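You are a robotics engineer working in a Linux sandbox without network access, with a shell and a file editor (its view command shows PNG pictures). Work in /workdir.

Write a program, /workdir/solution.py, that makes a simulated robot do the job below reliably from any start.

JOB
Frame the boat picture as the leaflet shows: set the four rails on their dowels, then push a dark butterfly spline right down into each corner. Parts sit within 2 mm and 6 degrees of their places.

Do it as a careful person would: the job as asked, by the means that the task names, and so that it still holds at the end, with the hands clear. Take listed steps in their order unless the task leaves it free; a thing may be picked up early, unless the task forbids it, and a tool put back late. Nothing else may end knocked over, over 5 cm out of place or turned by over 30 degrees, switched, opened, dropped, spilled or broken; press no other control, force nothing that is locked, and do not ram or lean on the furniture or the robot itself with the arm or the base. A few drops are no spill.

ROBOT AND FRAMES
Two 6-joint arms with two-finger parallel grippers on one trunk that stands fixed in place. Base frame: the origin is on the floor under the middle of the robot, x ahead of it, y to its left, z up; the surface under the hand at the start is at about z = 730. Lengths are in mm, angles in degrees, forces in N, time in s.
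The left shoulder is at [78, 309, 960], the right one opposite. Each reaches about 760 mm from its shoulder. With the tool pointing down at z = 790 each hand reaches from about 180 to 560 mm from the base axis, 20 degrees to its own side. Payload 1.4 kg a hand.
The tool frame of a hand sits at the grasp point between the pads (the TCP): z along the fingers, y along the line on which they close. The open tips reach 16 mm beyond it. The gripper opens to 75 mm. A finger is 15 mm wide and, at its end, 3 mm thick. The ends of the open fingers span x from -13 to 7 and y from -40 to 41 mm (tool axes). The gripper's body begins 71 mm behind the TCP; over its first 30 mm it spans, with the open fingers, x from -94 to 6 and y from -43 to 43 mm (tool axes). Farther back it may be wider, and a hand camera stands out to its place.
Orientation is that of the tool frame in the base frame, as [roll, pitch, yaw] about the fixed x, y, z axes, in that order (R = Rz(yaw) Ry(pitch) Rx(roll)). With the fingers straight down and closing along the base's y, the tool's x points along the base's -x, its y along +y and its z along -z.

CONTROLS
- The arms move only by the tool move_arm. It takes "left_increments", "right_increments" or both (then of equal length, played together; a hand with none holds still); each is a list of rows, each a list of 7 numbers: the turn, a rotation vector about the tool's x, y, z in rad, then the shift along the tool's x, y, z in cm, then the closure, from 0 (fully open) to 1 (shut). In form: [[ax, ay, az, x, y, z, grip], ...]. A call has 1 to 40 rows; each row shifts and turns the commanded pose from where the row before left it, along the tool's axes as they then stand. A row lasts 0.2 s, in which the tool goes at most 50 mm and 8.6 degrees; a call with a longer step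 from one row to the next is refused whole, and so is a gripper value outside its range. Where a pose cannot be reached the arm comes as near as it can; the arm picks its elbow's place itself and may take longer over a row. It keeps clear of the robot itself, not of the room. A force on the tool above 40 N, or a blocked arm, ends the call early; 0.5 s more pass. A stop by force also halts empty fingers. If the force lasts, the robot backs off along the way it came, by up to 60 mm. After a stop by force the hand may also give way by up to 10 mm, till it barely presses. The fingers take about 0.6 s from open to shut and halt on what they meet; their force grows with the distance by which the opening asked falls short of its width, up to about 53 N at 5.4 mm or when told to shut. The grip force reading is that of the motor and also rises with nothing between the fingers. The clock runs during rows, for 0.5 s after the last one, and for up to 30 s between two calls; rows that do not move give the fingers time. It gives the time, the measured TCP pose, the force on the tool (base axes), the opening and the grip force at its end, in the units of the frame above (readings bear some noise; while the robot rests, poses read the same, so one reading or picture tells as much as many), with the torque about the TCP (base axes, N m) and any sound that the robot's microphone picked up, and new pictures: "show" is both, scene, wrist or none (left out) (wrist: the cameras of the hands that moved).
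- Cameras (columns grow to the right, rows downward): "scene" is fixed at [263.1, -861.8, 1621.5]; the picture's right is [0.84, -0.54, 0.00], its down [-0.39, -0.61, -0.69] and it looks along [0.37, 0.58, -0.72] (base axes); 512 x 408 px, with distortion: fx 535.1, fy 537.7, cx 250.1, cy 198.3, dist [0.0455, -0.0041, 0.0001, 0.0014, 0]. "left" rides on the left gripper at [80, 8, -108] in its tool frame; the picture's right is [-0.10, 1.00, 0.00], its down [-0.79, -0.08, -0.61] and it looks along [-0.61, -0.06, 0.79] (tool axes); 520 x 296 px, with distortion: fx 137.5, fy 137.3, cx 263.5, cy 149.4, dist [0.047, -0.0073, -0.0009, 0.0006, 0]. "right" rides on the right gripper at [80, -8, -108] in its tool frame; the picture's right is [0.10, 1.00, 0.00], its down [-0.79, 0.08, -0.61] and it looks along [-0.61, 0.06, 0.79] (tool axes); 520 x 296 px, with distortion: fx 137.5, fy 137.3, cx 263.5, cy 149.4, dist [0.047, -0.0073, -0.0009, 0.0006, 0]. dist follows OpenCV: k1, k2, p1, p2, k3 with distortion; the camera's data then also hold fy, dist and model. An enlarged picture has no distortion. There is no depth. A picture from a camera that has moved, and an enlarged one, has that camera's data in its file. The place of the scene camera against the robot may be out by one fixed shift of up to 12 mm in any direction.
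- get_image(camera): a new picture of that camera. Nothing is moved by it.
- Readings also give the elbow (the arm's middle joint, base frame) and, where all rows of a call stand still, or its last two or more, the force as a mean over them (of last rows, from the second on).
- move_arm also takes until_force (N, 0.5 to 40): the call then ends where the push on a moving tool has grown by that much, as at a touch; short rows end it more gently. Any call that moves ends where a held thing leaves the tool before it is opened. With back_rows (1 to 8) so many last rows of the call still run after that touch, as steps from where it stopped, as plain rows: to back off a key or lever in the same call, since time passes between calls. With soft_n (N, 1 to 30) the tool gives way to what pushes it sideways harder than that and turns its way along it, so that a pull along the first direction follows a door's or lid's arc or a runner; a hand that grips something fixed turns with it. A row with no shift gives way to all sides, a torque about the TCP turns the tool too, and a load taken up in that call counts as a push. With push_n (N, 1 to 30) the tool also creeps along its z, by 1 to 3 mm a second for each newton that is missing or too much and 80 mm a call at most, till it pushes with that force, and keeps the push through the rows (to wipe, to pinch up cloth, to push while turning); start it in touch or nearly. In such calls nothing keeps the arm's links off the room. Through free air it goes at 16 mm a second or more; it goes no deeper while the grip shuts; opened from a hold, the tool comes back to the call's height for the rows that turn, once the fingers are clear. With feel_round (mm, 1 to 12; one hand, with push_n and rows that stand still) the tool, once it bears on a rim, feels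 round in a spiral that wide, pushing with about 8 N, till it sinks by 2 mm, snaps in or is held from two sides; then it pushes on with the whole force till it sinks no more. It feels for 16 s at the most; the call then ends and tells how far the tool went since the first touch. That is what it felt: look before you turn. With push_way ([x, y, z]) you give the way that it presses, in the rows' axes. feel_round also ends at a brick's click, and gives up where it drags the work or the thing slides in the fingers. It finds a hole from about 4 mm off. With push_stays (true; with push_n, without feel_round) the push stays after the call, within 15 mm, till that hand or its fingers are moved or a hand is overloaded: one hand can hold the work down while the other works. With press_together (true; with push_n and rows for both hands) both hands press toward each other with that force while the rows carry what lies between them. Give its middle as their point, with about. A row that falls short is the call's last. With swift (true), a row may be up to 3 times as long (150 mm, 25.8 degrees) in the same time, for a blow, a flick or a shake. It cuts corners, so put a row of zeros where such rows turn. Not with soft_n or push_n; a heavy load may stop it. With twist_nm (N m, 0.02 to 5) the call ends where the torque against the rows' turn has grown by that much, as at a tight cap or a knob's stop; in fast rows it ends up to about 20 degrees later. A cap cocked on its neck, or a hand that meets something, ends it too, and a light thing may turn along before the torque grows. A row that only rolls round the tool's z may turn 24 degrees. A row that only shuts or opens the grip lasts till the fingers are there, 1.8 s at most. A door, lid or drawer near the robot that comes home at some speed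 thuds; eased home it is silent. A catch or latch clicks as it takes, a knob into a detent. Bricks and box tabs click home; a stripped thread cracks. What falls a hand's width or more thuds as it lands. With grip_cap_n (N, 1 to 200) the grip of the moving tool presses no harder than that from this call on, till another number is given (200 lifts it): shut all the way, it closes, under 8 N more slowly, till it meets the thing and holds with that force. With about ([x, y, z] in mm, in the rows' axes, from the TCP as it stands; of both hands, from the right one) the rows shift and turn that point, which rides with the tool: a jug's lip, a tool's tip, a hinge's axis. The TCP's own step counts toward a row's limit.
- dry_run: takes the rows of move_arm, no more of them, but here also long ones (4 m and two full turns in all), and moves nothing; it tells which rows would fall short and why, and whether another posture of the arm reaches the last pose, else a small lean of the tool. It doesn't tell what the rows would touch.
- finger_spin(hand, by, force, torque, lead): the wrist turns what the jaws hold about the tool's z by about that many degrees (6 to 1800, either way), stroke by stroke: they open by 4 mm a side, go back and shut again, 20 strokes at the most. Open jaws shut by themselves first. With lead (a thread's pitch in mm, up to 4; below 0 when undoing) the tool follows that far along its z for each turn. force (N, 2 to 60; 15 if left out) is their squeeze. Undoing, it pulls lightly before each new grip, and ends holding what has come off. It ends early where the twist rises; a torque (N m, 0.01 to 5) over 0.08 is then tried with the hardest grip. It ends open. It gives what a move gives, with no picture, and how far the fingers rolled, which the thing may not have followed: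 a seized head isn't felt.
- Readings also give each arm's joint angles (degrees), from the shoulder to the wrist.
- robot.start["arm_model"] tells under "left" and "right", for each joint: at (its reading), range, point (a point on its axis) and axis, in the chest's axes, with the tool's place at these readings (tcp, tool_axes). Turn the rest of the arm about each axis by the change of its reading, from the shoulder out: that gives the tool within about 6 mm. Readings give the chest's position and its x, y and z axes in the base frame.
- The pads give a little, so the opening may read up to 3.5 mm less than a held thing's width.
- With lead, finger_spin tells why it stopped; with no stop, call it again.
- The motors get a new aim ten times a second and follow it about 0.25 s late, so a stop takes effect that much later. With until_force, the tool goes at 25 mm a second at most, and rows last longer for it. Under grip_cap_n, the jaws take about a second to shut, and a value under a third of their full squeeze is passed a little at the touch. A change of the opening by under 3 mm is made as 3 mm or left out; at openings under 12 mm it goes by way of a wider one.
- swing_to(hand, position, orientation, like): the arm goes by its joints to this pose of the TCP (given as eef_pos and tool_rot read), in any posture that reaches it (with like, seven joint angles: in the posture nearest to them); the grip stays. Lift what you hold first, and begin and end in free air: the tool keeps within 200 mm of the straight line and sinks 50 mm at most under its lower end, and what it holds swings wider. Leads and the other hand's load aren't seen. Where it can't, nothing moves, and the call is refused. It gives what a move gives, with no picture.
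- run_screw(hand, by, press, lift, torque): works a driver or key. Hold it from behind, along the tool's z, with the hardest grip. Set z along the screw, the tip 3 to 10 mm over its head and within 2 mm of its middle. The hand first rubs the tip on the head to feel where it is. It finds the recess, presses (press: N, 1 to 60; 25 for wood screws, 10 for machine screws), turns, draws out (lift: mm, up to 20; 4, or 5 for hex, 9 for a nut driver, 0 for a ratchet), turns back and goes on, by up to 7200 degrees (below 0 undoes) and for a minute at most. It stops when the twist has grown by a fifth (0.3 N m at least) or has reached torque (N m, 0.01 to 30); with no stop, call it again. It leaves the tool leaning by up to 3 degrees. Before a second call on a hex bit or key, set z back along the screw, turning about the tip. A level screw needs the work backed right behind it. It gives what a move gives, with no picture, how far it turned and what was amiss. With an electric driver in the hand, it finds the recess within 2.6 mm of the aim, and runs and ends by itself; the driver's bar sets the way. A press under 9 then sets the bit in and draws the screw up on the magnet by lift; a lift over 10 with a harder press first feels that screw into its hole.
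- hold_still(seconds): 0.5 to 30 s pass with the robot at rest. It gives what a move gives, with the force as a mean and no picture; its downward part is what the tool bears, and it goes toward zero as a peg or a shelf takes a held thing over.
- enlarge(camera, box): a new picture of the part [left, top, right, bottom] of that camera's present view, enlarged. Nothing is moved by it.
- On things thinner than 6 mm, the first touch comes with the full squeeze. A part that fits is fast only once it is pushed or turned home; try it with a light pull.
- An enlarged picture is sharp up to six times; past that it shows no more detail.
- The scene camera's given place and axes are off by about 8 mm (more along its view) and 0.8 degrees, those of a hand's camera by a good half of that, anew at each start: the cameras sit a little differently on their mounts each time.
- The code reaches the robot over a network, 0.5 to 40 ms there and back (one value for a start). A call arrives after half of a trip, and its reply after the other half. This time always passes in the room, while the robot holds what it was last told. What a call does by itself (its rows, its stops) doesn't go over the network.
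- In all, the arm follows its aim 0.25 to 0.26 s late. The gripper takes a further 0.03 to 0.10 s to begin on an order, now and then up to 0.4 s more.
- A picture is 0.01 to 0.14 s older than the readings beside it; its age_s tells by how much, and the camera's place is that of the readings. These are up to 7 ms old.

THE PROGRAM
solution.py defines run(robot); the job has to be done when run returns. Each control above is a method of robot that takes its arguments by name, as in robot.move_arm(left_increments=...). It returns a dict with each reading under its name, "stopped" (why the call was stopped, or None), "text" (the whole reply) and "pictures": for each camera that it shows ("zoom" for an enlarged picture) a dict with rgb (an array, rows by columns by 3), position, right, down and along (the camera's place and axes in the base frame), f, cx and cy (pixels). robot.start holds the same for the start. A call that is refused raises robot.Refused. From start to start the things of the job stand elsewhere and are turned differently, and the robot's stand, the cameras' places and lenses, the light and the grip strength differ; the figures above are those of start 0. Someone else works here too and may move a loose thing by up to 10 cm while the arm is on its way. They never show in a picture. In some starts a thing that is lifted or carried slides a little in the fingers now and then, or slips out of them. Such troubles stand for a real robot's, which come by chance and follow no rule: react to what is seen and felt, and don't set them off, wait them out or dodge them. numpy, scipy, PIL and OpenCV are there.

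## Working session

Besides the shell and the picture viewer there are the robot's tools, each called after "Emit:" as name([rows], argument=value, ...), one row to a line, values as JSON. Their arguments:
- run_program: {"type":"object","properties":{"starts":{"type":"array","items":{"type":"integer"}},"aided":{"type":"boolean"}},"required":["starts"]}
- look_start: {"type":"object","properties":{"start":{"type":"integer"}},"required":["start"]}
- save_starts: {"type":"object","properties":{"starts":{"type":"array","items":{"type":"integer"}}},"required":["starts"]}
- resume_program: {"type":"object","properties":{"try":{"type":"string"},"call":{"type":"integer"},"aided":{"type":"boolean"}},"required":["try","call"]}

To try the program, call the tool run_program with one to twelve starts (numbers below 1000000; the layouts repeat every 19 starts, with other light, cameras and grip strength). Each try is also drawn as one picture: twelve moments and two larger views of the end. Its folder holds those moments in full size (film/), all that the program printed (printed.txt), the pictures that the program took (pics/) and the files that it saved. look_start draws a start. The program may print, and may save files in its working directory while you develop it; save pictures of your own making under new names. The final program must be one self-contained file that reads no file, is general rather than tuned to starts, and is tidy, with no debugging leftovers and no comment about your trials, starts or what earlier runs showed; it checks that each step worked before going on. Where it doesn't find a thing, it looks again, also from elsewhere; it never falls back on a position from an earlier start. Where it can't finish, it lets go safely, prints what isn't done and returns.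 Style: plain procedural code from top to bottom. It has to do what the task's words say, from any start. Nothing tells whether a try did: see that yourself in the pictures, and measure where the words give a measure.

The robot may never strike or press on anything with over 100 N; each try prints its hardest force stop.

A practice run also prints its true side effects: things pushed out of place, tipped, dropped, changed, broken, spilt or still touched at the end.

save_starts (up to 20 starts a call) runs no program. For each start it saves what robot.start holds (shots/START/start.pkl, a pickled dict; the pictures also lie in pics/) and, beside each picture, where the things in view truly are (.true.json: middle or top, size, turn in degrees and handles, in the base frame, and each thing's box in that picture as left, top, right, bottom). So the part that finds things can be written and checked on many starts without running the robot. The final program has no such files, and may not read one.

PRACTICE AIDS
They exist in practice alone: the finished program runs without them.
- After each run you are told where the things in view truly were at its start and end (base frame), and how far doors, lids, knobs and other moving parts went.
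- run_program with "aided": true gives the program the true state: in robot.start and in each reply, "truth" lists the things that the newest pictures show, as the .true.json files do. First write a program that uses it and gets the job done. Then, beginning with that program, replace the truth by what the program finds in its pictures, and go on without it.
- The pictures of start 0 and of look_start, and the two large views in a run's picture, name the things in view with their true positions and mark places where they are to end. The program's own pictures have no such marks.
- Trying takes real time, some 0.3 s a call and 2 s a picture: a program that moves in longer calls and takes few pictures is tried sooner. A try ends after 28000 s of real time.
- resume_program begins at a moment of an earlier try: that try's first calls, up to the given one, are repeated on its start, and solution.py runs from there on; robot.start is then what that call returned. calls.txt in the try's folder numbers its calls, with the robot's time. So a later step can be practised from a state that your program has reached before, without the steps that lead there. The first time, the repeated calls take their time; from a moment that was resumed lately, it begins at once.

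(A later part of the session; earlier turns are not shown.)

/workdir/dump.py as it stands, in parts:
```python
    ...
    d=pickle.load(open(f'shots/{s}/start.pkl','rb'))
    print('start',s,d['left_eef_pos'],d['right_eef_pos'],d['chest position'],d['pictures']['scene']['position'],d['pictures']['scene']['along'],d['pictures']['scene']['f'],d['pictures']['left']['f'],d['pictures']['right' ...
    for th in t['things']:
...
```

View /workdir/v/scenes0.png

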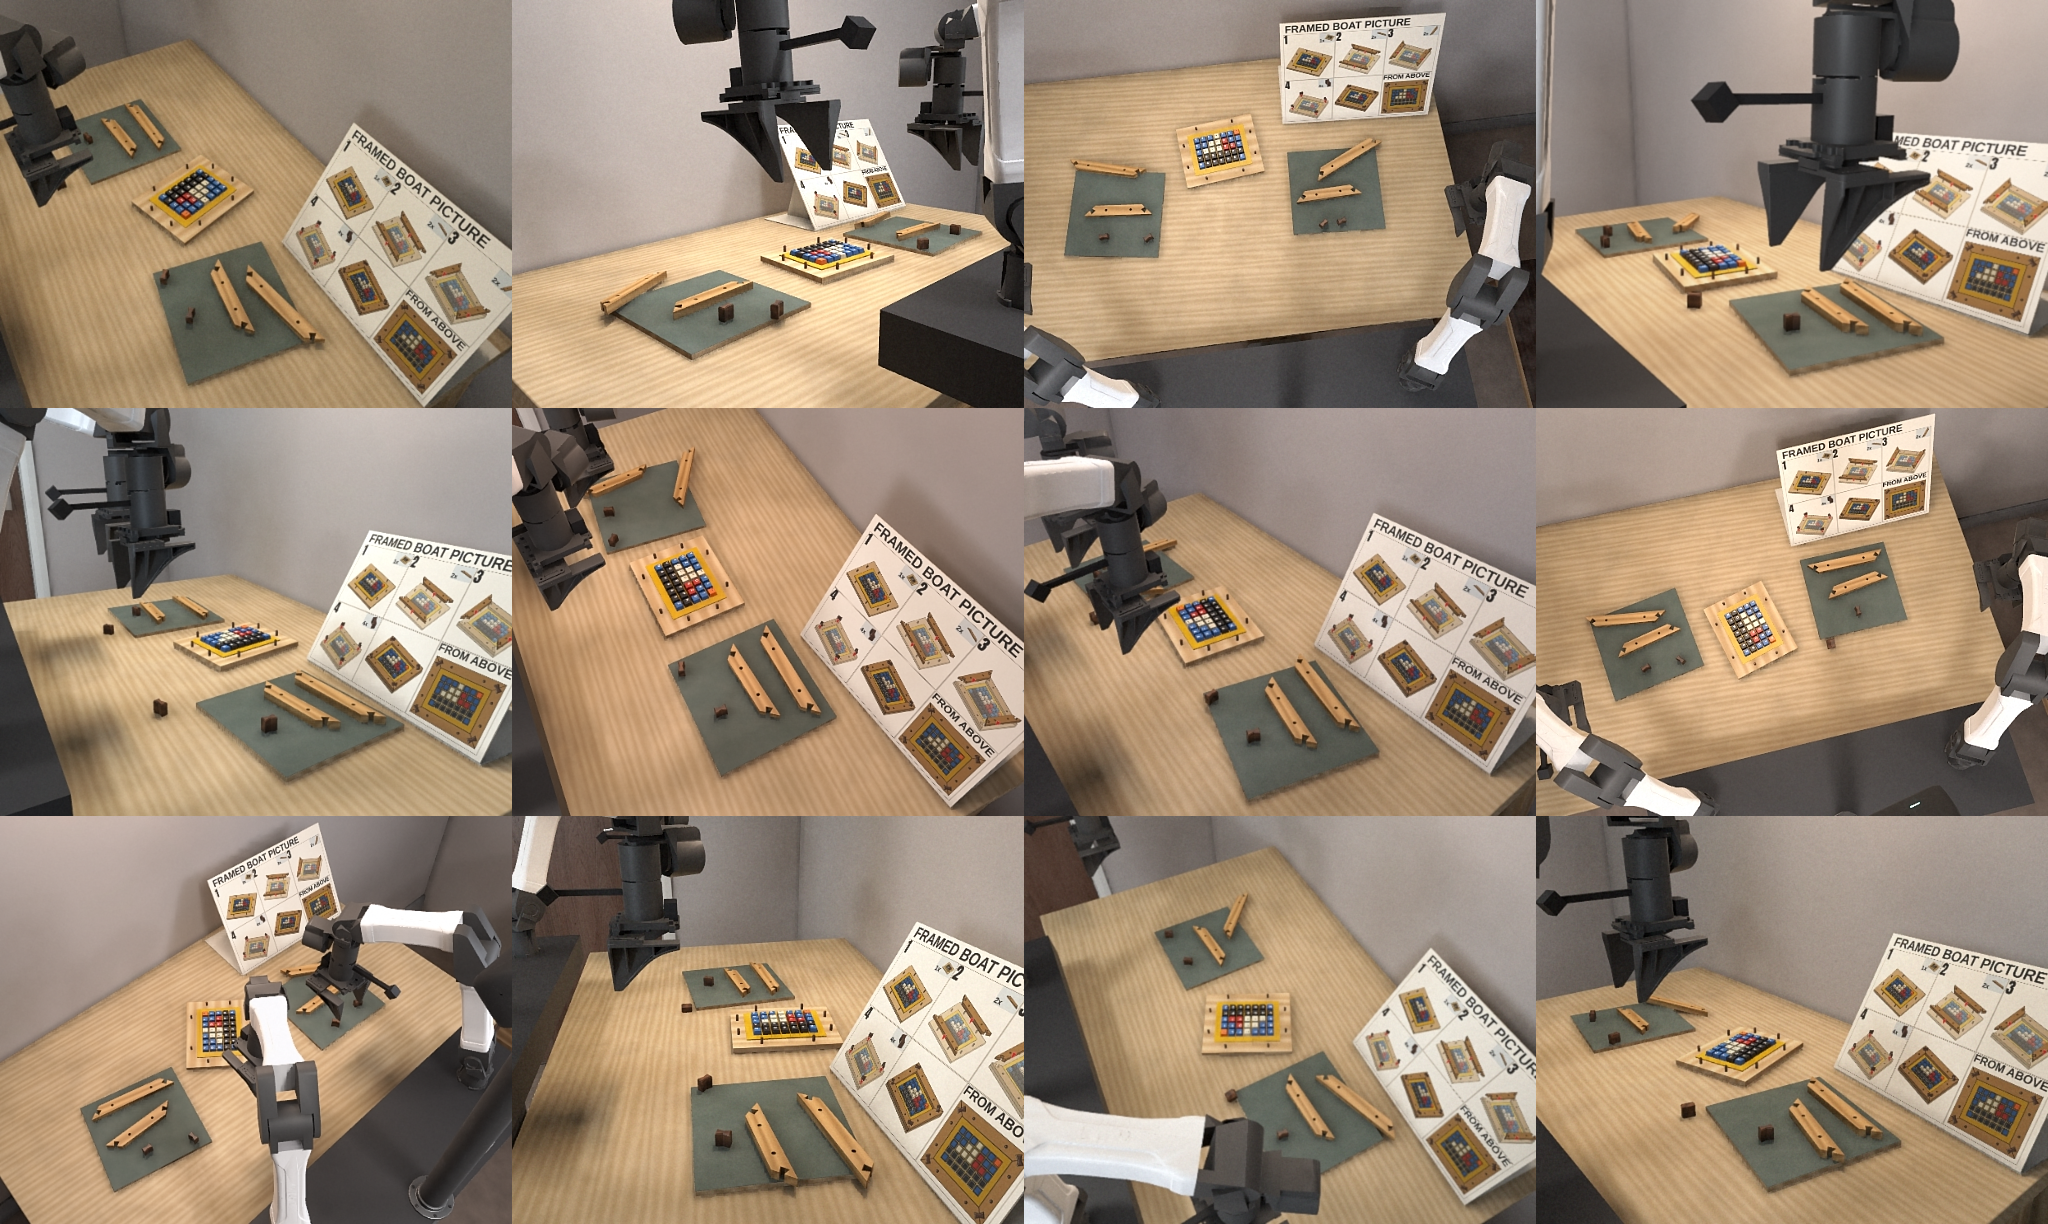

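View /workdir/v/scenes1.png

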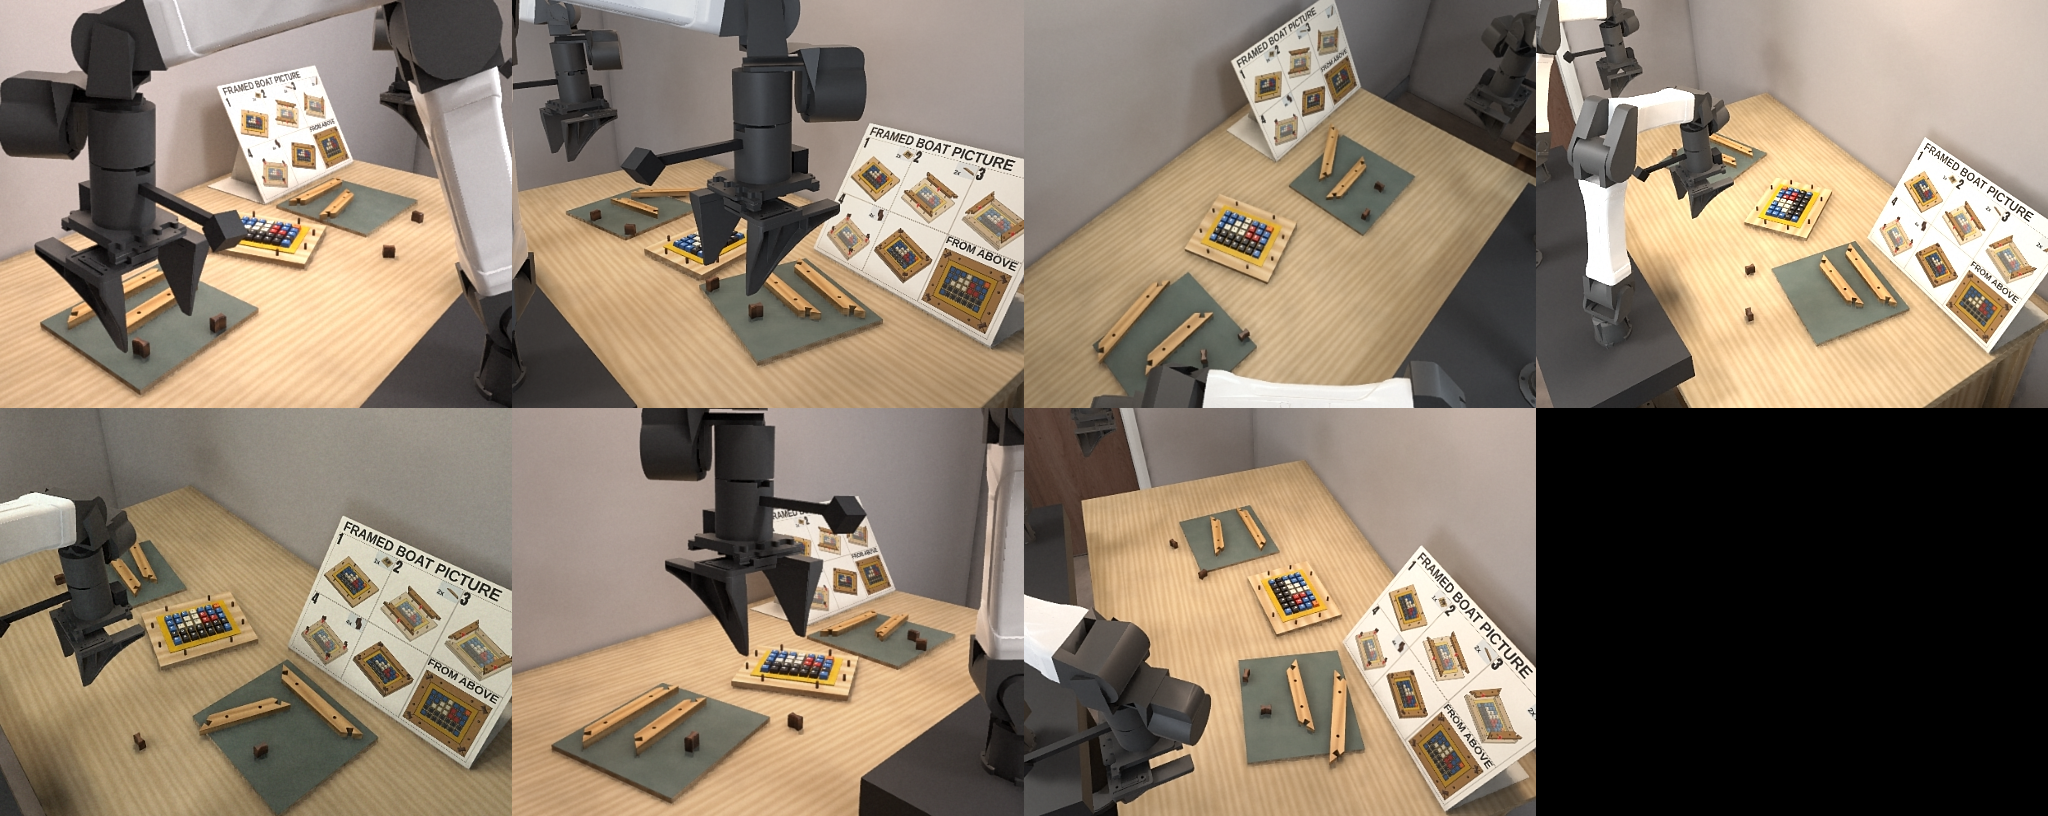

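```bash
cd /workdir; cat > solution.py <<'E'
import numpy as np, cv2, pickle
def run(robot):
    print([k for k in dir(robot) if not k.startswith('__')])
    s=robot.start
    print(s.get('truth'))
    boxes=[(255,10,425,125),(260,30,315,80),(312,30,367,80),(362,25,417,75),(258,78,313,125),(305,75,360,120),(355,72,410,118),(150,110,245,195),(262,135,365,235),(285,175,345,235),(45,150,140,255)]
    for b in boxes:
        r=robot.enlarge(camera='scene',box=list(b))
        print({k:v for k,v in r.items() if k!='pictures'})
        print({k:(v if k!='rgb' else v.shape) for k,v in r['pictures']['zoom'].items()})
E
```

```text
(no output)
```

Emit:
run_program(starts=[2], aided=true)

```text
start 2: the program ran to its end; ended at 0 s after 11 calls; force stops 0; side effects: none; picture: runs/002_start2/film.png
truly, at the start (base frame, mm): boat picture middle [714.0, 91.0, 744.0], turned -84.0 degrees; long rail middle [694.0, 408.0, 745.0], turned 75.0 degrees; short rail middle [569.0, 378.0, 746.0], turned -95.0 degrees; butterfly spline middle [499.0, 419.0, 751.0], turned -88.0 degrees; butterfly spline middle [482.0, 302.0, 751.0], turned -62.0 degrees; long rail middle [646.0, -264.0, 746.0], turned -64.0 degrees; short rail middle [548.0, -194.0, 746.0], turned -88.0 degrees; butterfly spline middle [463.0, -168.0, 751.0], turned -51.0 degrees; butterfly spline middle [465.0, -217.0, 751.0], turned -75.0 degrees; left rail board middle [566.0, 389.0, 734.0], turned -98.0 degrees; right rail board middle [560.0, -217.0, 734.0], turned -93.0 degrees
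truly, at the end (base frame, mm): boat picture middle [714.0, 91.0, 744.0], turned -84.0 degrees; long rail middle [694.0, 408.0, 745.0], turned 75.0 degrees; short rail middle [569.0, 378.0, 746.0], turned -95.0 degrees; butterfly spline middle [499.0, 419.0, 751.0], turned -88.0 degrees; butterfly spline middle [482.0, 302.0, 751.0], turned -62.0 degrees; long rail middle [646.0, -264.0, 746.0], turned -64.0 degrees; short rail middle [548.0, -194.0, 746.0], turned -88.0 degrees; butterfly spline middle [463.0, -168.0, 751.0], turned -51.0 degrees; butterfly spline middle [465.0, -217.0, 751.0], turned -75.0 degrees; left rail board middle [566.0, 389.0, 734.0], turned -98.0 degrees; right rail board middle [560.0, -217.0, 734.0], turned -93.0 degrees
: [566.0, 389.0, 734.0], 'size': [250.0, 240.0, 9.0], 'yaw': -98.0, 'tilt': 0, 'foot_top_z': [730.0, 739.0]}, {'name': 'right rail board', 'centre': [560.0, -217.0, 734.0], 'size': [250.0, 240.0, 9.0], 'yaw': -93.0, 'tilt': 0, 'foot_top_z': [730.0, 739.0]}]}
{'position': array([  75.7,   14. , 2194.6]), 'right': array([-0.1005, -0.9949,  0.    ]), 'down': array([-0.9459,  0.0956, -0.3101]), 'along': array([ 0.3085, -0.0312, -0.9507]), 'f': 3789.5, 'cx': -188.4, 'cy': 159.0, 'age_s': 0.027, 'rgb': (410, 512, 3)}
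{'stopped': None, 'text': '3.93 times; it has an f, cx and cy of its own', '3.93 times; it has an f, cx and cy of its own': '', 'truth': [{'name': 'boat picture', 'centre': [714.0, 91.0, 744.0], 'size': [220.0, 182.0, 28.0], 'yaw': -84.0, 'tilt': 0, 'foot_top_z': [730.0, 758.0]}, {'name': 'long rail', 'centre': [694.0, 408.0, 745.0], 'size': [218.0, 28.0, 14.0], 'yaw': 75.0, 'tilt': 17, 'foot_top_z': [730.0, 760.0]}, {'name': 'short rail', 'centre': [569.0, 378.0, 746.0], 'size': [180.0, 28.0, 14.0], 'yaw': -95.0, 'tilt': 0, 'foot_top_z': [739.0, 753.0]}, {'name': 'butterfly spline', 'centre': [499.0, 419.0, 751.0], 'size': [22.0, 13.0, 24.0], 'yaw': -88.0, 'tilt': 0, 'foot_top_z': [739.0, 763.0]}, {'name': 'butterfly spline', 'centre': [482.0, 302.0, 751.0], 'size': [22.0, 13.0, 24.0], 'yaw': -62.0, 'tilt': 0, 'foot_top_z': [739.0, 763.0]}, {'name': 'long rail', 'centre': [646.0, -264.0, 746.0], 'size': [218.0, 28.0, 14.0], 'yaw': -64.0, 'tilt': 0, 'foot_top_z': [739.0, 753.0]}, {'name': 'short rail', 'centre': [548.0, -194.0, 746.0], 'size': [180.0, 28.0, 14.0], 'yaw': -88.0, 'tilt': 0, 'foot_top_z': [739.0, 753.0]}, {'name': 'butterfly spline', 'centre': [463.0, -168.0, 751.0], 'size': [22.0, 13.0, 24.0], 'yaw': -51.0, 'tilt': 0, 'foot_top_z': [739.0, 763.0]}, {'name': 'butterfly spline', 'centre': [465.0, -217.0, 751.0], 'size': [22.0, 13.0, 24.0], 'yaw': -75.0, 'tilt': 0, 'foot_top_z': [739.0, 763.0]}, {'name': 'left rail board', 'centre': [566.0, 389.0, 734.0], 'size': [250.0, 240.0, 9.0], 'yaw': -98.0, 'tilt': 0, 'foot_top_z': [730.0, 739.0]}, {'name': 'right rail board', 'centre': [560.0, -217.0, 734.0], 'size': [250.0, 240.0, 9.0], 'yaw': -93.0, 'tilt': 0, 'foot_top_z': [730.0, 739.0]}]}
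{'position': array([  75.7,   14. , 2194.6]), 'right': array([-0.1005, -0.9949,  0.    ]), 'down': array([-0.9459,  0.0956, -0.3101]), 'along': array([ 0.3085, -0.0312, -0.9507]), 'f': 2171.0, 'cx': 872.7, 'cy': 188.3, 'age_s': 0.047, 'rgb': (410, 512, 3)}
```

```bash
cd /workdir; ls -R runs | head -60; head -c 1500 runs/002_start2/printed.txt; cat runs/002_start2/calls.txt; python3 -c "
import cv2,glob,numpy as np
f=sorted(glob.glob('runs/002_start2/pics/*zoom*.png'))
ims=[cv2.imread(x) for x in f]
print([i.shape for i in ims])
def pad(i):
    o=np.zeros((512,512,3),np.uint8);o[:i.shape[0],:i.shape[1]]=i;return o
ims=[pad(i) for i in ims]+[np.zeros((512,512,3),np.uint8)]
cv2.imwrite('v/a.png',np.vstack([np.hstack(ims[i:i+4]) for i in (0,4,8)]))
"
```

```text
runs:
002_start2

runs/002_start2:
calls.txt
film
film.png
pics
printed.txt
solution.py

runs/002_start2/film:
00_0s.png
01_0s.png
02_0s.png
03_0s.png
04_0s.png
05_0s.png
06_0s.png
07_0s.png
08_0s.png
09_0s.png
10_0s.png
11_0s.png

runs/002_start2/pics:
000_left.json
000_left.png
000_right.json
000_right.png
000_scene.json
000_scene.png
001_zoom.json
001_zoom.png
002_zoom.json
002_zoom.png
003_zoom.json
003_zoom.png
004_zoom.json
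004_zoom.png
005_zoom.json
005_zoom.png
006_zoom.json
006_zoom.png
007_zoom.json
007_zoom.png
008_zoom.json
008_zoom.png
009_zoom.json
009_zoom.png
010_zoom.json
010_zoom.png
011_zoom.json
011_zoom.png
['Refused', '_answer', '_n', 'start']
[{'name': 'boat picture', 'centre': [714.0, 91.0, 744.0], 'size': [220.0, 182.0, 28.0], 'yaw': -84.0, 'tilt': 0, 'foot_top_z': [730.0, 758.0]}, {'name': 'long rail', 'centre': [694.0, 408.0, 745.0], 'size': [218.0, 28.0, 14.0], 'yaw': 75.0, 'tilt': 17, 'foot_top_z': [730.0, 760.0]}, {'name': 'short rail', 'centre': [569.0, 378.0, 746.0], 'size': [180.0, 28.0, 14.0], 'yaw': -95.0, 'tilt': 0, 'foot_top_z': [739.0, 753.0]}, {'name': 'butterfly spline', 'centre': [499.0, 419.0, 751.0], 'size': [22.0, 13.0, 24.0], 'yaw': -88.0, 'tilt': 0, 'foot_top_z': [739.0, 763.0]}, {'name': 'butterfly spline', 'centre': [482.0, 302.0, 751.0], 'size': [22.0, 13.0, 24.0], 'yaw': -62.0, 'tilt': 0, 'foot_top_z': [739.0, 763.0]}, {'name': 'long rail', 'centre': [646.0, -264.0, 746.0], 'size': [218.0, 28.0, 14.0], 'yaw': -64.0, 'tilt': 0, 'foot_top_z': [739.0, 753.0]}, {'name': 'short rail', 'centre': [548.0, -194.0, 746.0], 'size': [180.0, 28.0, 14.0], 'yaw': -88.0, 'tilt': 0, 'foot_top_z': [739.0, 753.0]}, {'name': 'butterfly spline', 'centre': [463.0, -168.0, 751.0], 'size': [22.0, 13.0, 24.0], 'yaw': -51.0, 'tilt': 0, 'foot_top_z': [739.0, 763.0]}, {'name': 'butterfly spline', 'centre': [465.0, -217.0, 751.0], 'size': [22.0, 13.0, 24.0], 'yaw': -75.0, 'tilt': 0, 'foot_top_z': [739.0, 763.0]}, {'name': 'left rail board', 'centre': [566.0, 389.0, 734.0], 'size': [250.0, 240.0, 9.0], 'yaw': -98.0, 'tilt': 0, 'foot_top_z': [730.0, 739.0]}, {'name': 'right rail b1 0.0 s enlarge
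2 0.1 s enlarge
3 0.1 s enlarge
4 0.1 s enlarge
5 0.1 s enlarge
6 0.1 s enlarge
7 0.1 s enlarge
8 0.1 s enlarge
9 0.2 s enlarge
10 0.2 s enlarge
11 0.2 s enlarge
[(410, 512, 3), (410, 512, 3), (410, 512, 3), (410, 512, 3), (410, 512, 3), (410, 512, 3), (410, 512, 3), (410, 512, 3), (410, 512, 3), (410, 512, 3), (410, 512, 3)]
```

View /workdir/v/a.png

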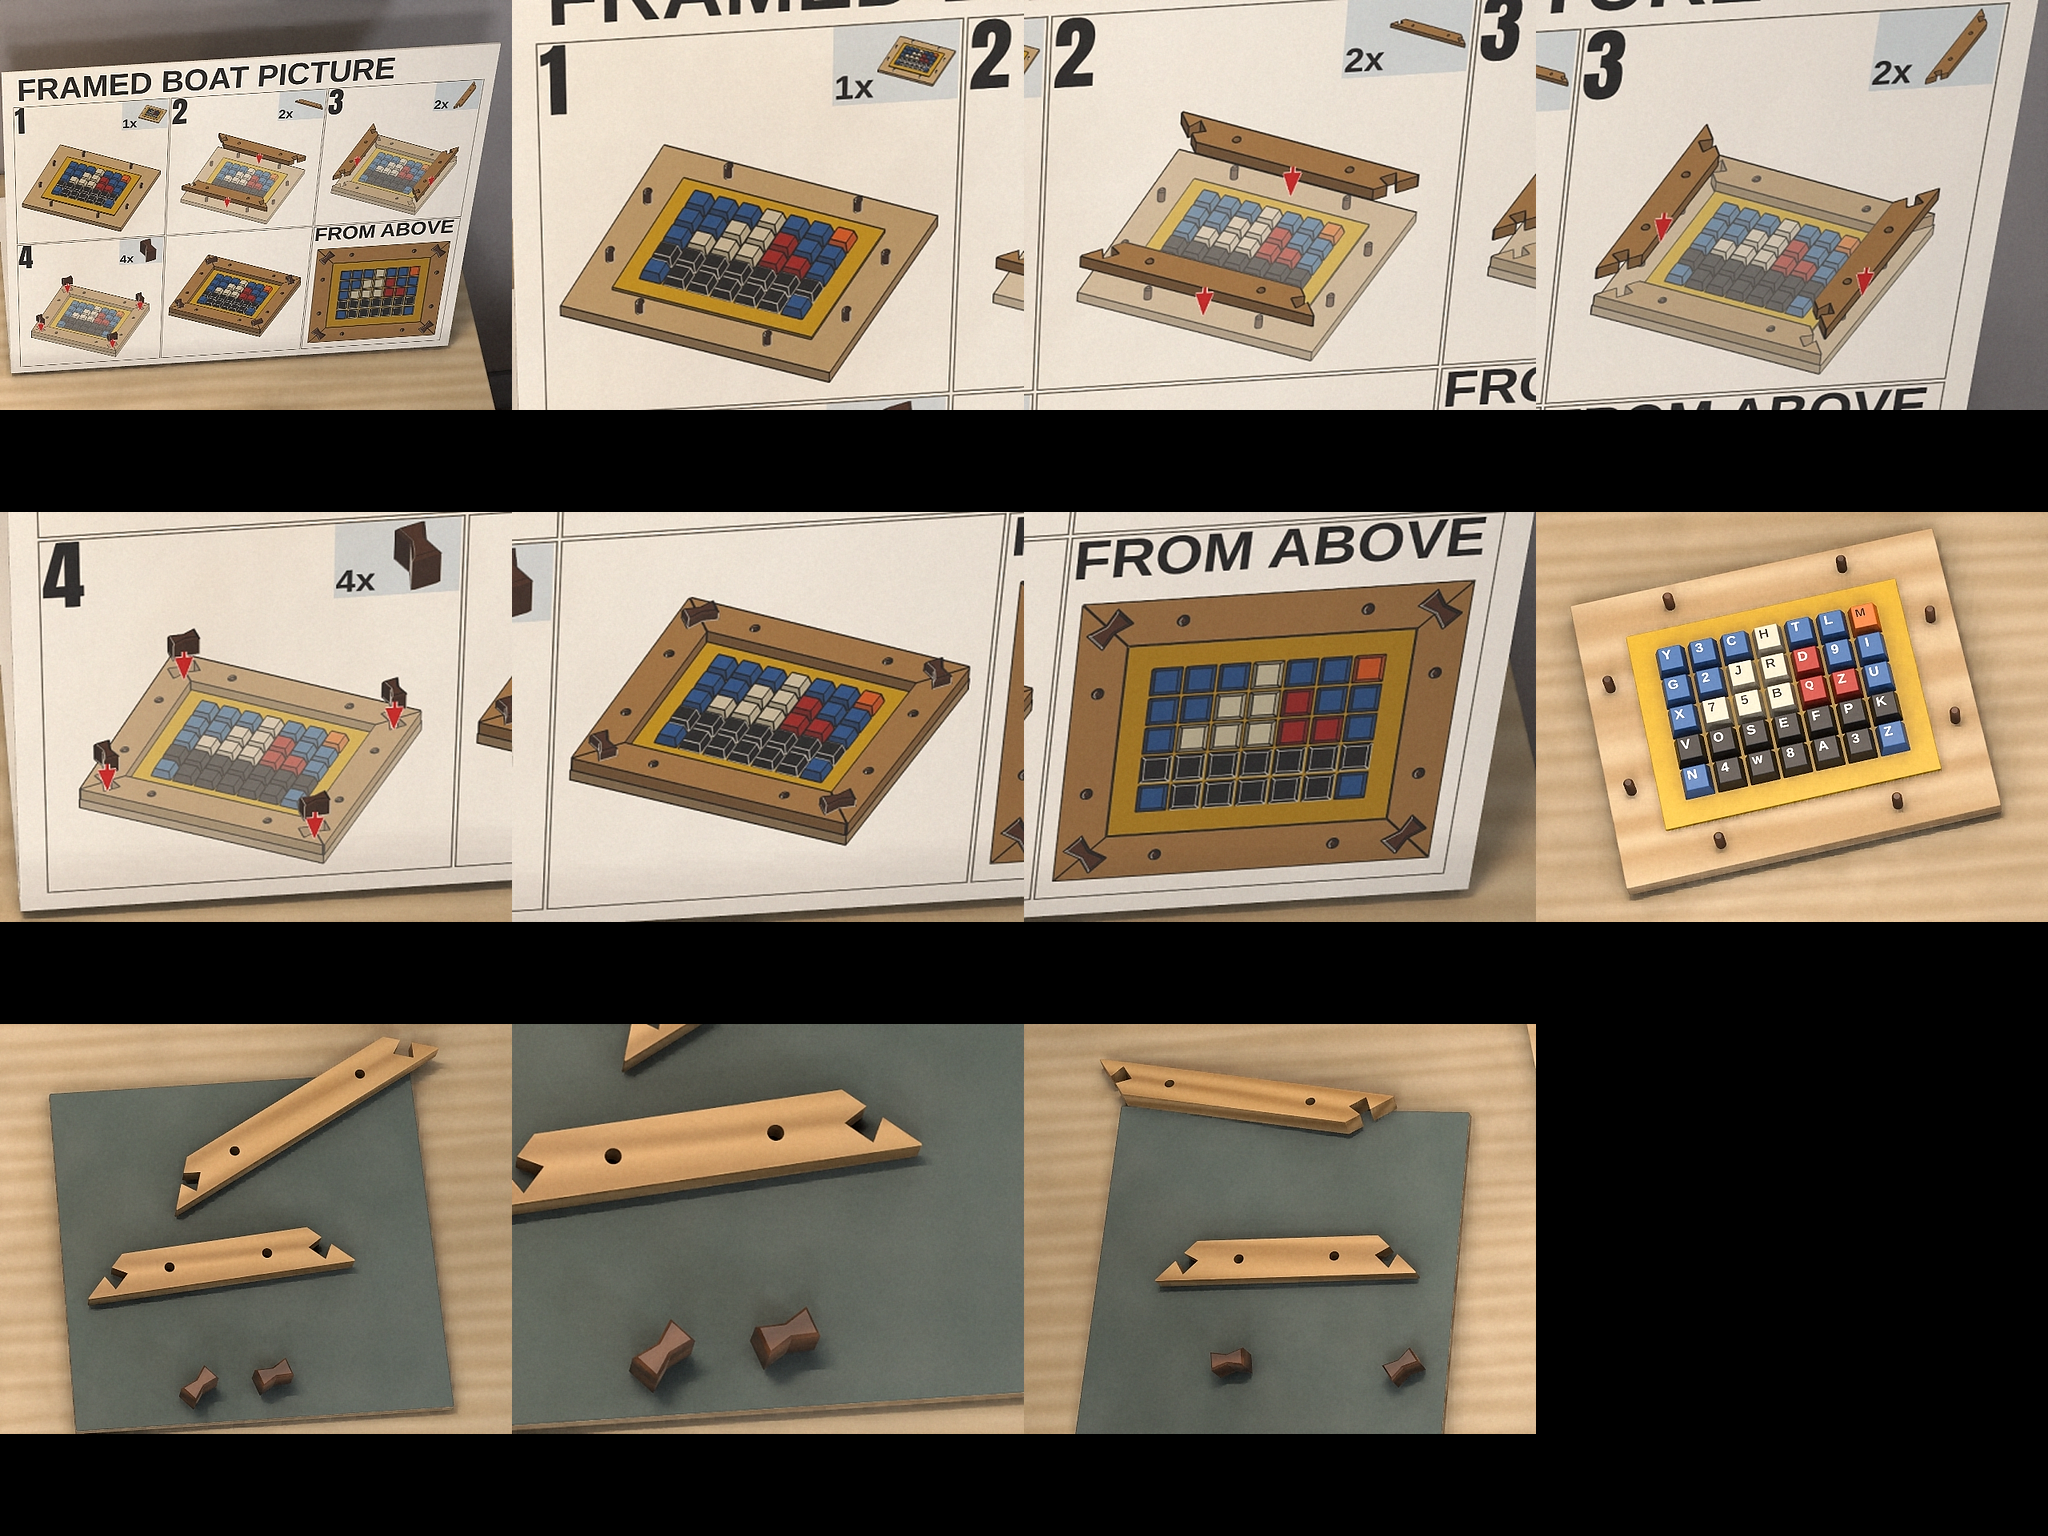

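View /workdir/runs/002_start2/film.png

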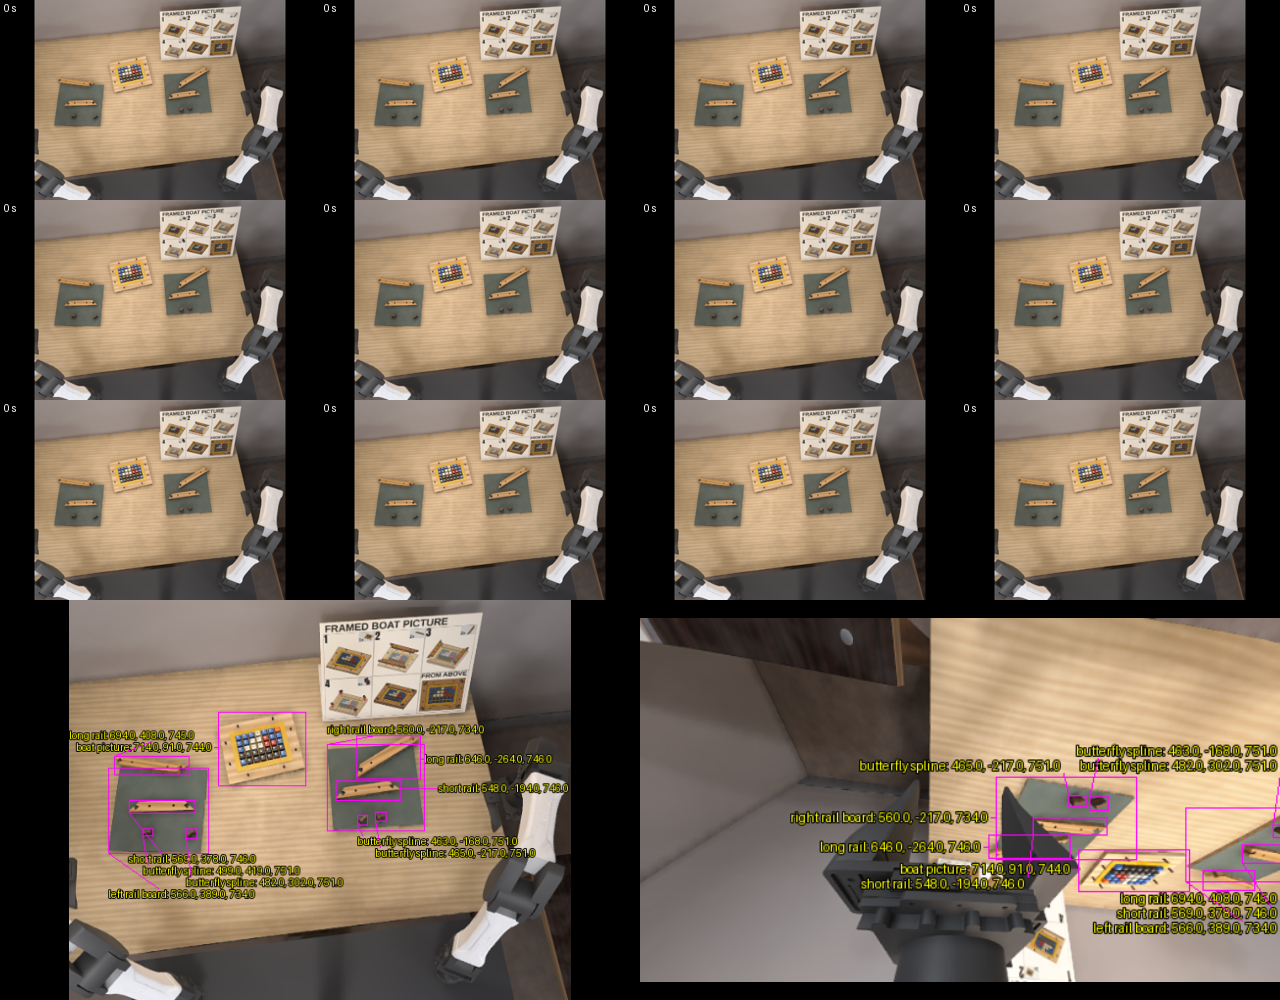

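```bash
cd /workdir; cat > kin.py <<'E'
import pickle,numpy as np
from scipy.spatial.transform import Rotation as Ro
np.set_printoptions(precision=2,suppress=True,linewidth=160)
for s in (0,2,5):
    d=pickle.load(open(f'shots/{s}/start.pkl','rb'))
    for h in ('left','right'):
        m=d['arm_model'][h]
        at=np.array(m['at']);P=np.array(m['point']);A=np.array(m['axis'])
        q=np.array([0,0,0,0,0,90,0.])
        T=np.eye(4)
        print(s,h)
        for i in range(7):
            if i==2: continue
            a=A[i]/np.linalg.norm(A[i])
            print('  ',i,T[:3,:3]@P[i]+T[:3,3],T[:3,:3]@a)
            R=Ro.from_rotvec(a*np.radians(q[i]-at[i])).as_matrix()
            M=np.eye(4);M[:3,:3]=R;M[:3,3]=P[i]-R@P[i]
            T=T@M
        print('  tcp',T[:3,:3]@m['tcp']+T[:3,3],(T[:3,:3]@np.array(m['tool_axes']).T).T.ravel())
E
python3 kin.py
cat > solution.py <<'E'
import numpy as np, cv2, pickle, time
from scipy.spatial.transform import Rotation as Ro
np.set_printoptions(precision=2,suppress=True,linewidth=160)
def run(robot):
    h='left'
    def rep(tag,r):
        print(tag,r['t'],r[h+'_eef_pos'],r[h+'_tool_rot'],r[h+'_contact_force'],r[h+'_joint angles'],r['stopped'])
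    def mv(d,n=1,still=0,rot=(0,0,0),**k):
        rows=[[*(np.array(rot)/n),*(np.array(d)/10/n),0]]*n+[[0]*7]*still
        rows=[[float(x) for x in r] for r in rows]
        return robot.move_arm(**{h+'_increments':rows},**k)
    r=robot.swing_to(hand=h,position=[400,80,850],orientation=[180,0,150])
    print(r['text']); print(list(r.keys()))
    r=robot.hold_still(seconds=1); rep('hold',r)
    r=mv([0,0,0]); rep('zero',r)
    r=mv([0,0,0]); rep('zero',r)
    for ax in range(3):
        for sg,n in((1,8),(-1,16),(1,8)):
            for i in range(n):
                d=np.zeros(3);d[ax]=sg*1.5
                r=mv(d);rep(f'ax{ax} {sg}',r)
    print(r['text'])
    r=robot.dry_run(left_increments=[[0,0,0,-30,0,0,0]])
    print(r)
    r=robot.get_image(camera='left')
    print(r['text'],r['pictures']['left']['rgb'].shape)
    r=robot.enlarge(camera='left',box=[130,74,390,222])
    print(r['text'],{k:(v if k!='rgb' else v.shape) for k,v in r['pictures']['zoom'].items()})
    r=robot.enlarge(camera='left',box=[200,50,330,250])
    print(r['text'],{k:(v if k!='rgb' else v.shape) for k,v in r['pictures']['zoom'].items()})
E
```

```text
0 left
   0 [ 60.  300.  -40.9] [ 0.  0. -1.]
   1 [ 79.99 299.96  -0.  ] [0. 1. 0.]
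   3 [ 80.01 299.96 263.95] [ 0.  1. -0.]
   4 [ 19.89 299.96 508.86] [ 0.  1. -0.]
   5 [-19.66 300.05 582.95] [-1.  0. -0.]
   6 [ 19.87 300.03 618.17] [ 0.  0. -1.]
  tcp [ 63.84 300.07 749.22] [ 1. -0.  0. -0.  1. -0. -0. -0.  1.]
0 right
   0 [  60.  -300.   -40.9] [0. 0. 1.]
   1 [  80.04 -299.94    0.  ] [-0.  1.  0.]
   3 [  80.04 -299.96  263.97] [-0.  1.  0.]
   4 [  20.04 -299.96  508.98] [-0.  1.  0.]
   5 [ -19.46 -300.02  582.94] [ 1.  0. -0.]
   6 [  20.08 -299.99  618.29] [ 0. -0.  1.]
  tcp [  64.11 -300.02  749.28] [ 1.  0. -0. -0.  1.  0.  0. -0.  1.]
2 left
   0 [ 60.  300.  -40.9] [ 0.  0. -1.]
   1 [ 80.03 299.94   0.  ] [0. 1. 0.]
   3 [ 79.97 300.   264.02] [ 0.  1. -0.]
   4 [ 19.96 299.97 509.05] [0. 1. 0.]
   5 [-19.49 299.98 583.1 ] [-1.  0.  0.]
   6 [ 20.02 299.99 618.35] [-0.  0. -1.]
  tcp [ 63.98 299.99 749.33] [ 1. -0. -0.  0.  1.  0.  0. -0.  1.]
2 right
   0 [  60.  -300.   -40.9] [0. 0. 1.]
   1 [  79.96 -299.96    0.  ] [0. 1. 0.]
   3 [  79.95 -299.96  264.  ] [ 0.  1. -0.]
   4 [  19.97 -300.    509.1 ] [ 0.  1. -0.]
   5 [ -19.48 -300.    583.1 ] [ 1. -0. -0.]
   6 [  20.02 -300.02  618.41] [0. 0. 1.]
  tcp [  64.   -299.97  749.35] [ 1. -0. -0. -0.  1. -0.  0.  0.  1.]
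5 left
   0 [ 60.  300.  -40.9] [ 0.  0. -1.]
   1 [ 80.03 300.     0.  ] [0. 1. 0.]
   3 [ 79.99 300.   263.99] [0. 1. 0.]
   4 [ 19.96 300.   508.94] [0. 1. 0.]
   5 [-19.58 300.03 582.97] [-1.  0.  0.]
   6 [ 19.95 299.98 618.25] [ 0.  0. -1.]
  tcp [ 63.93 299.99 749.26] [ 1. -0.  0.  0.  1.  0. -0. -0.  1.]
5 right
   0 [  60.  -300.   -40.9] [0. 0. 1.]
   1 [  79.98 -299.94    0.  ] [0. 1. 0.]
   3 [  80.01 -300.01  264.  ] [0. 1. 0.]
   4 [  19.98 -299.98  509.02] [ 0.  1. -0.]
   5 [ -19.48 -299.93  583.03] [ 1. -0. -0.]
   6 [  19.98 -299.98  618.32] [0. 0. 1.]
  tcp [  63.96 -299.96  749.4 ] [ 1. -0.  0.  0.  1. -0.  0.  0.  1.]
```

Emit:
run_program(starts=[5])

```text
start 5: the program ran to its end; ended at 75 s after 104 calls; force stops 0; side effects: none; picture: runs/003_start5/film.png
truly, at the start (base frame, mm): boat picture middle [516.0, 19.0, 744.0], turned -90.0 degrees; long rail middle [646.0, 333.0, 746.0], turned 59.0 degrees; short rail middle [488.0, 391.0, 746.0], turned -173.0 degrees; butterfly spline middle [437.0, 295.0, 751.0], turned -23.0 degrees; butterfly spline middle [416.0, 203.0, 751.0], turned 46.0 degrees; long rail middle [604.0, -277.0, 746.0], turned 90.0 degrees; short rail middle [529.0, -267.0, 746.0], turned 93.0 degrees; butterfly spline middle [424.0, -181.0, 751.0], turned 69.0 degrees; butterfly spline middle [454.0, -297.0, 751.0], turned -5.0 degrees; left rail board middle [523.0, 297.0, 734.0], turned -96.0 degrees; right rail board middle [524.0, -277.0, 734.0], turned -90.0 degrees
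truly, at the end (base frame, mm): boat picture middle [516.0, 19.0, 744.0], turned -90.0 degrees; long rail middle [646.0, 333.0, 746.0], turned 59.0 degrees; short rail middle [488.0, 391.0, 746.0], turned -173.0 degrees; butterfly spline middle [437.0, 295.0, 751.0], turned -23.0 degrees; butterfly spline middle [416.0, 203.0, 751.0], turned 46.0 degrees; long rail middle [604.0, -277.0, 746.0], turned 90.0 degrees; short rail middle [529.0, -267.0, 746.0], turned 93.0 degrees; butterfly spline middle [424.0, -181.0, 751.0], turned 69.0 degrees; butterfly spline middle [454.0, -297.0, 751.0], turned -5.0 degrees; left rail board middle [523.0, 297.0, 734.0], turned -96.0 degrees; right rail board middle [524.0, -277.0, 734.0], turned -90.0 degrees
 150.5] [5.3, -3.4, -0.1] [32.5, 43.8, 0.0, 72.1, 64.2, 90.0, 3.0] None
ax2 1 71.0 [398.9, 80.9, 855.9] [-180.0, -0.4, 150.5] [5.8, -3.2, 0.9] [32.5, 43.8, 0.0, 72.4, 64.1, 90.0, 3.0] None
ax2 1 71.8 [399.2, 80.9, 855.6] [-180.0, -0.3, 150.5] [1.7, -0.1, 0.0] [32.5, 43.8, 0.0, 72.4, 64.1, 90.0, 3.0] None
ax2 1 72.5 [398.8, 80.9, 854.5] [-180.0, -0.3, 150.5] [4.1, -2.7, 1.0] [32.5, 43.8, 0.0, 72.8, 63.7, 90.0, 3.0] None
ax2 1 73.2 [399.0, 80.5, 853.4] [-180.0, -0.2, 150.4] [-2.4, 0.7, 0.2] [32.6, 43.8, 0.0, 72.9, 63.5, 90.0, 3.0] None
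ax2 1 74.0 [398.9, 80.7, 853.0] [180.0, -0.2, 150.5] [3.3, -1.9, 0.8] [32.6, 43.8, 0.0, 73.1, 63.3, 90.0, 3.0] None
ax2 1 74.7 [398.9, 80.7, 851.3] [180.0, -0.1, 150.5] [0.9, -1.5, 2.1] [32.5, 43.9, 0.0, 73.4, 62.8, 90.0, 3.0] None
t: 74.7
left_eef_pos: [398.9, 80.7, 851.3]
left_tool_rot: [180.0, -0.1, 150.5]
left_contact_force: [0.9, -1.5, 2.1]
left_wrist_torque: [0.05, 0.03, 0.05]
left_gripper_width: 74.9
left_finger_force: 0.1
left_joint angles: [32.5, 43.9, 0.0, 73.4, 62.8, 90.0, 3.0]
left_elbow: [231.1, 191.1, 1149.9]
right_eef_pos: [260.0, -87.1, 1011.0]
right_tool_rot: [179.8, 0.4, -179.5]
right_contact_force: [0.6, -0.3, 0.3]
right_wrist_torque: [-0.04, 0.02, 0.02]
right_gripper_width: 74.9
right_finger_force: 0.1
right_joint angles: [41.2, 11.4, 0.0, 84.9, 83.3, 90.1, 40.7]
right_elbow: [113.9, -252.1, 1219.1]
left joints allow a turn about the tool's z of: [120.0, -120.0]
chest position: [0.2, -0.1, 960.1]
chest axes: [[1.0, 0.0, 0.0], [0.0, 1.0, 0.0], [0.0, 0.0, 1.0]]
{'stopped': None, 'text': 'left hand would fall short: row 1 (row 1: joint 4 at its end (1 is at the shoulder); short by 229.0 mm and 0.0 degrees; no clear posture reaches the last pose from here)', 'left hand would fall short': 'row 1 (row 1: joint 4 at its end (1 is at the shoulder); short by 229.0 mm and 0.0 degrees; no clear posture reaches the last pose from here)', 'pictures': {}}
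taken (296, 520, 3)
2.02 times; it has an f, cx and cy of its own {'position': array([333.7, 127.3, 959.5]), 'right': array([0.58, 0.82, 0.  ]), 'down': array([ 0.65, -0.46,  0.61]), 'along': array([ 0.5 , -0.35, -0.79]), 'f': 277.5, 'cx': 266.7, 'cy': 150.0, 'age_s': 0.027, 'rgb': (295, 520, 3)}
1.51 times; it has an f, cx and cy of its own {'position': array([333.7, 127.2, 959.5]), 'right': array([0.58, 0.82, 0.  ]), 'down': array([ 0.65, -0.46,  0.61]), 'along': array([ 0.5 , -0.35, -0.79]), 'f': 207.1, 'cx': 257.8, 'cy': 146.4, 'age_s': 0.024, 'rgb': (295, 520, 3)}
```

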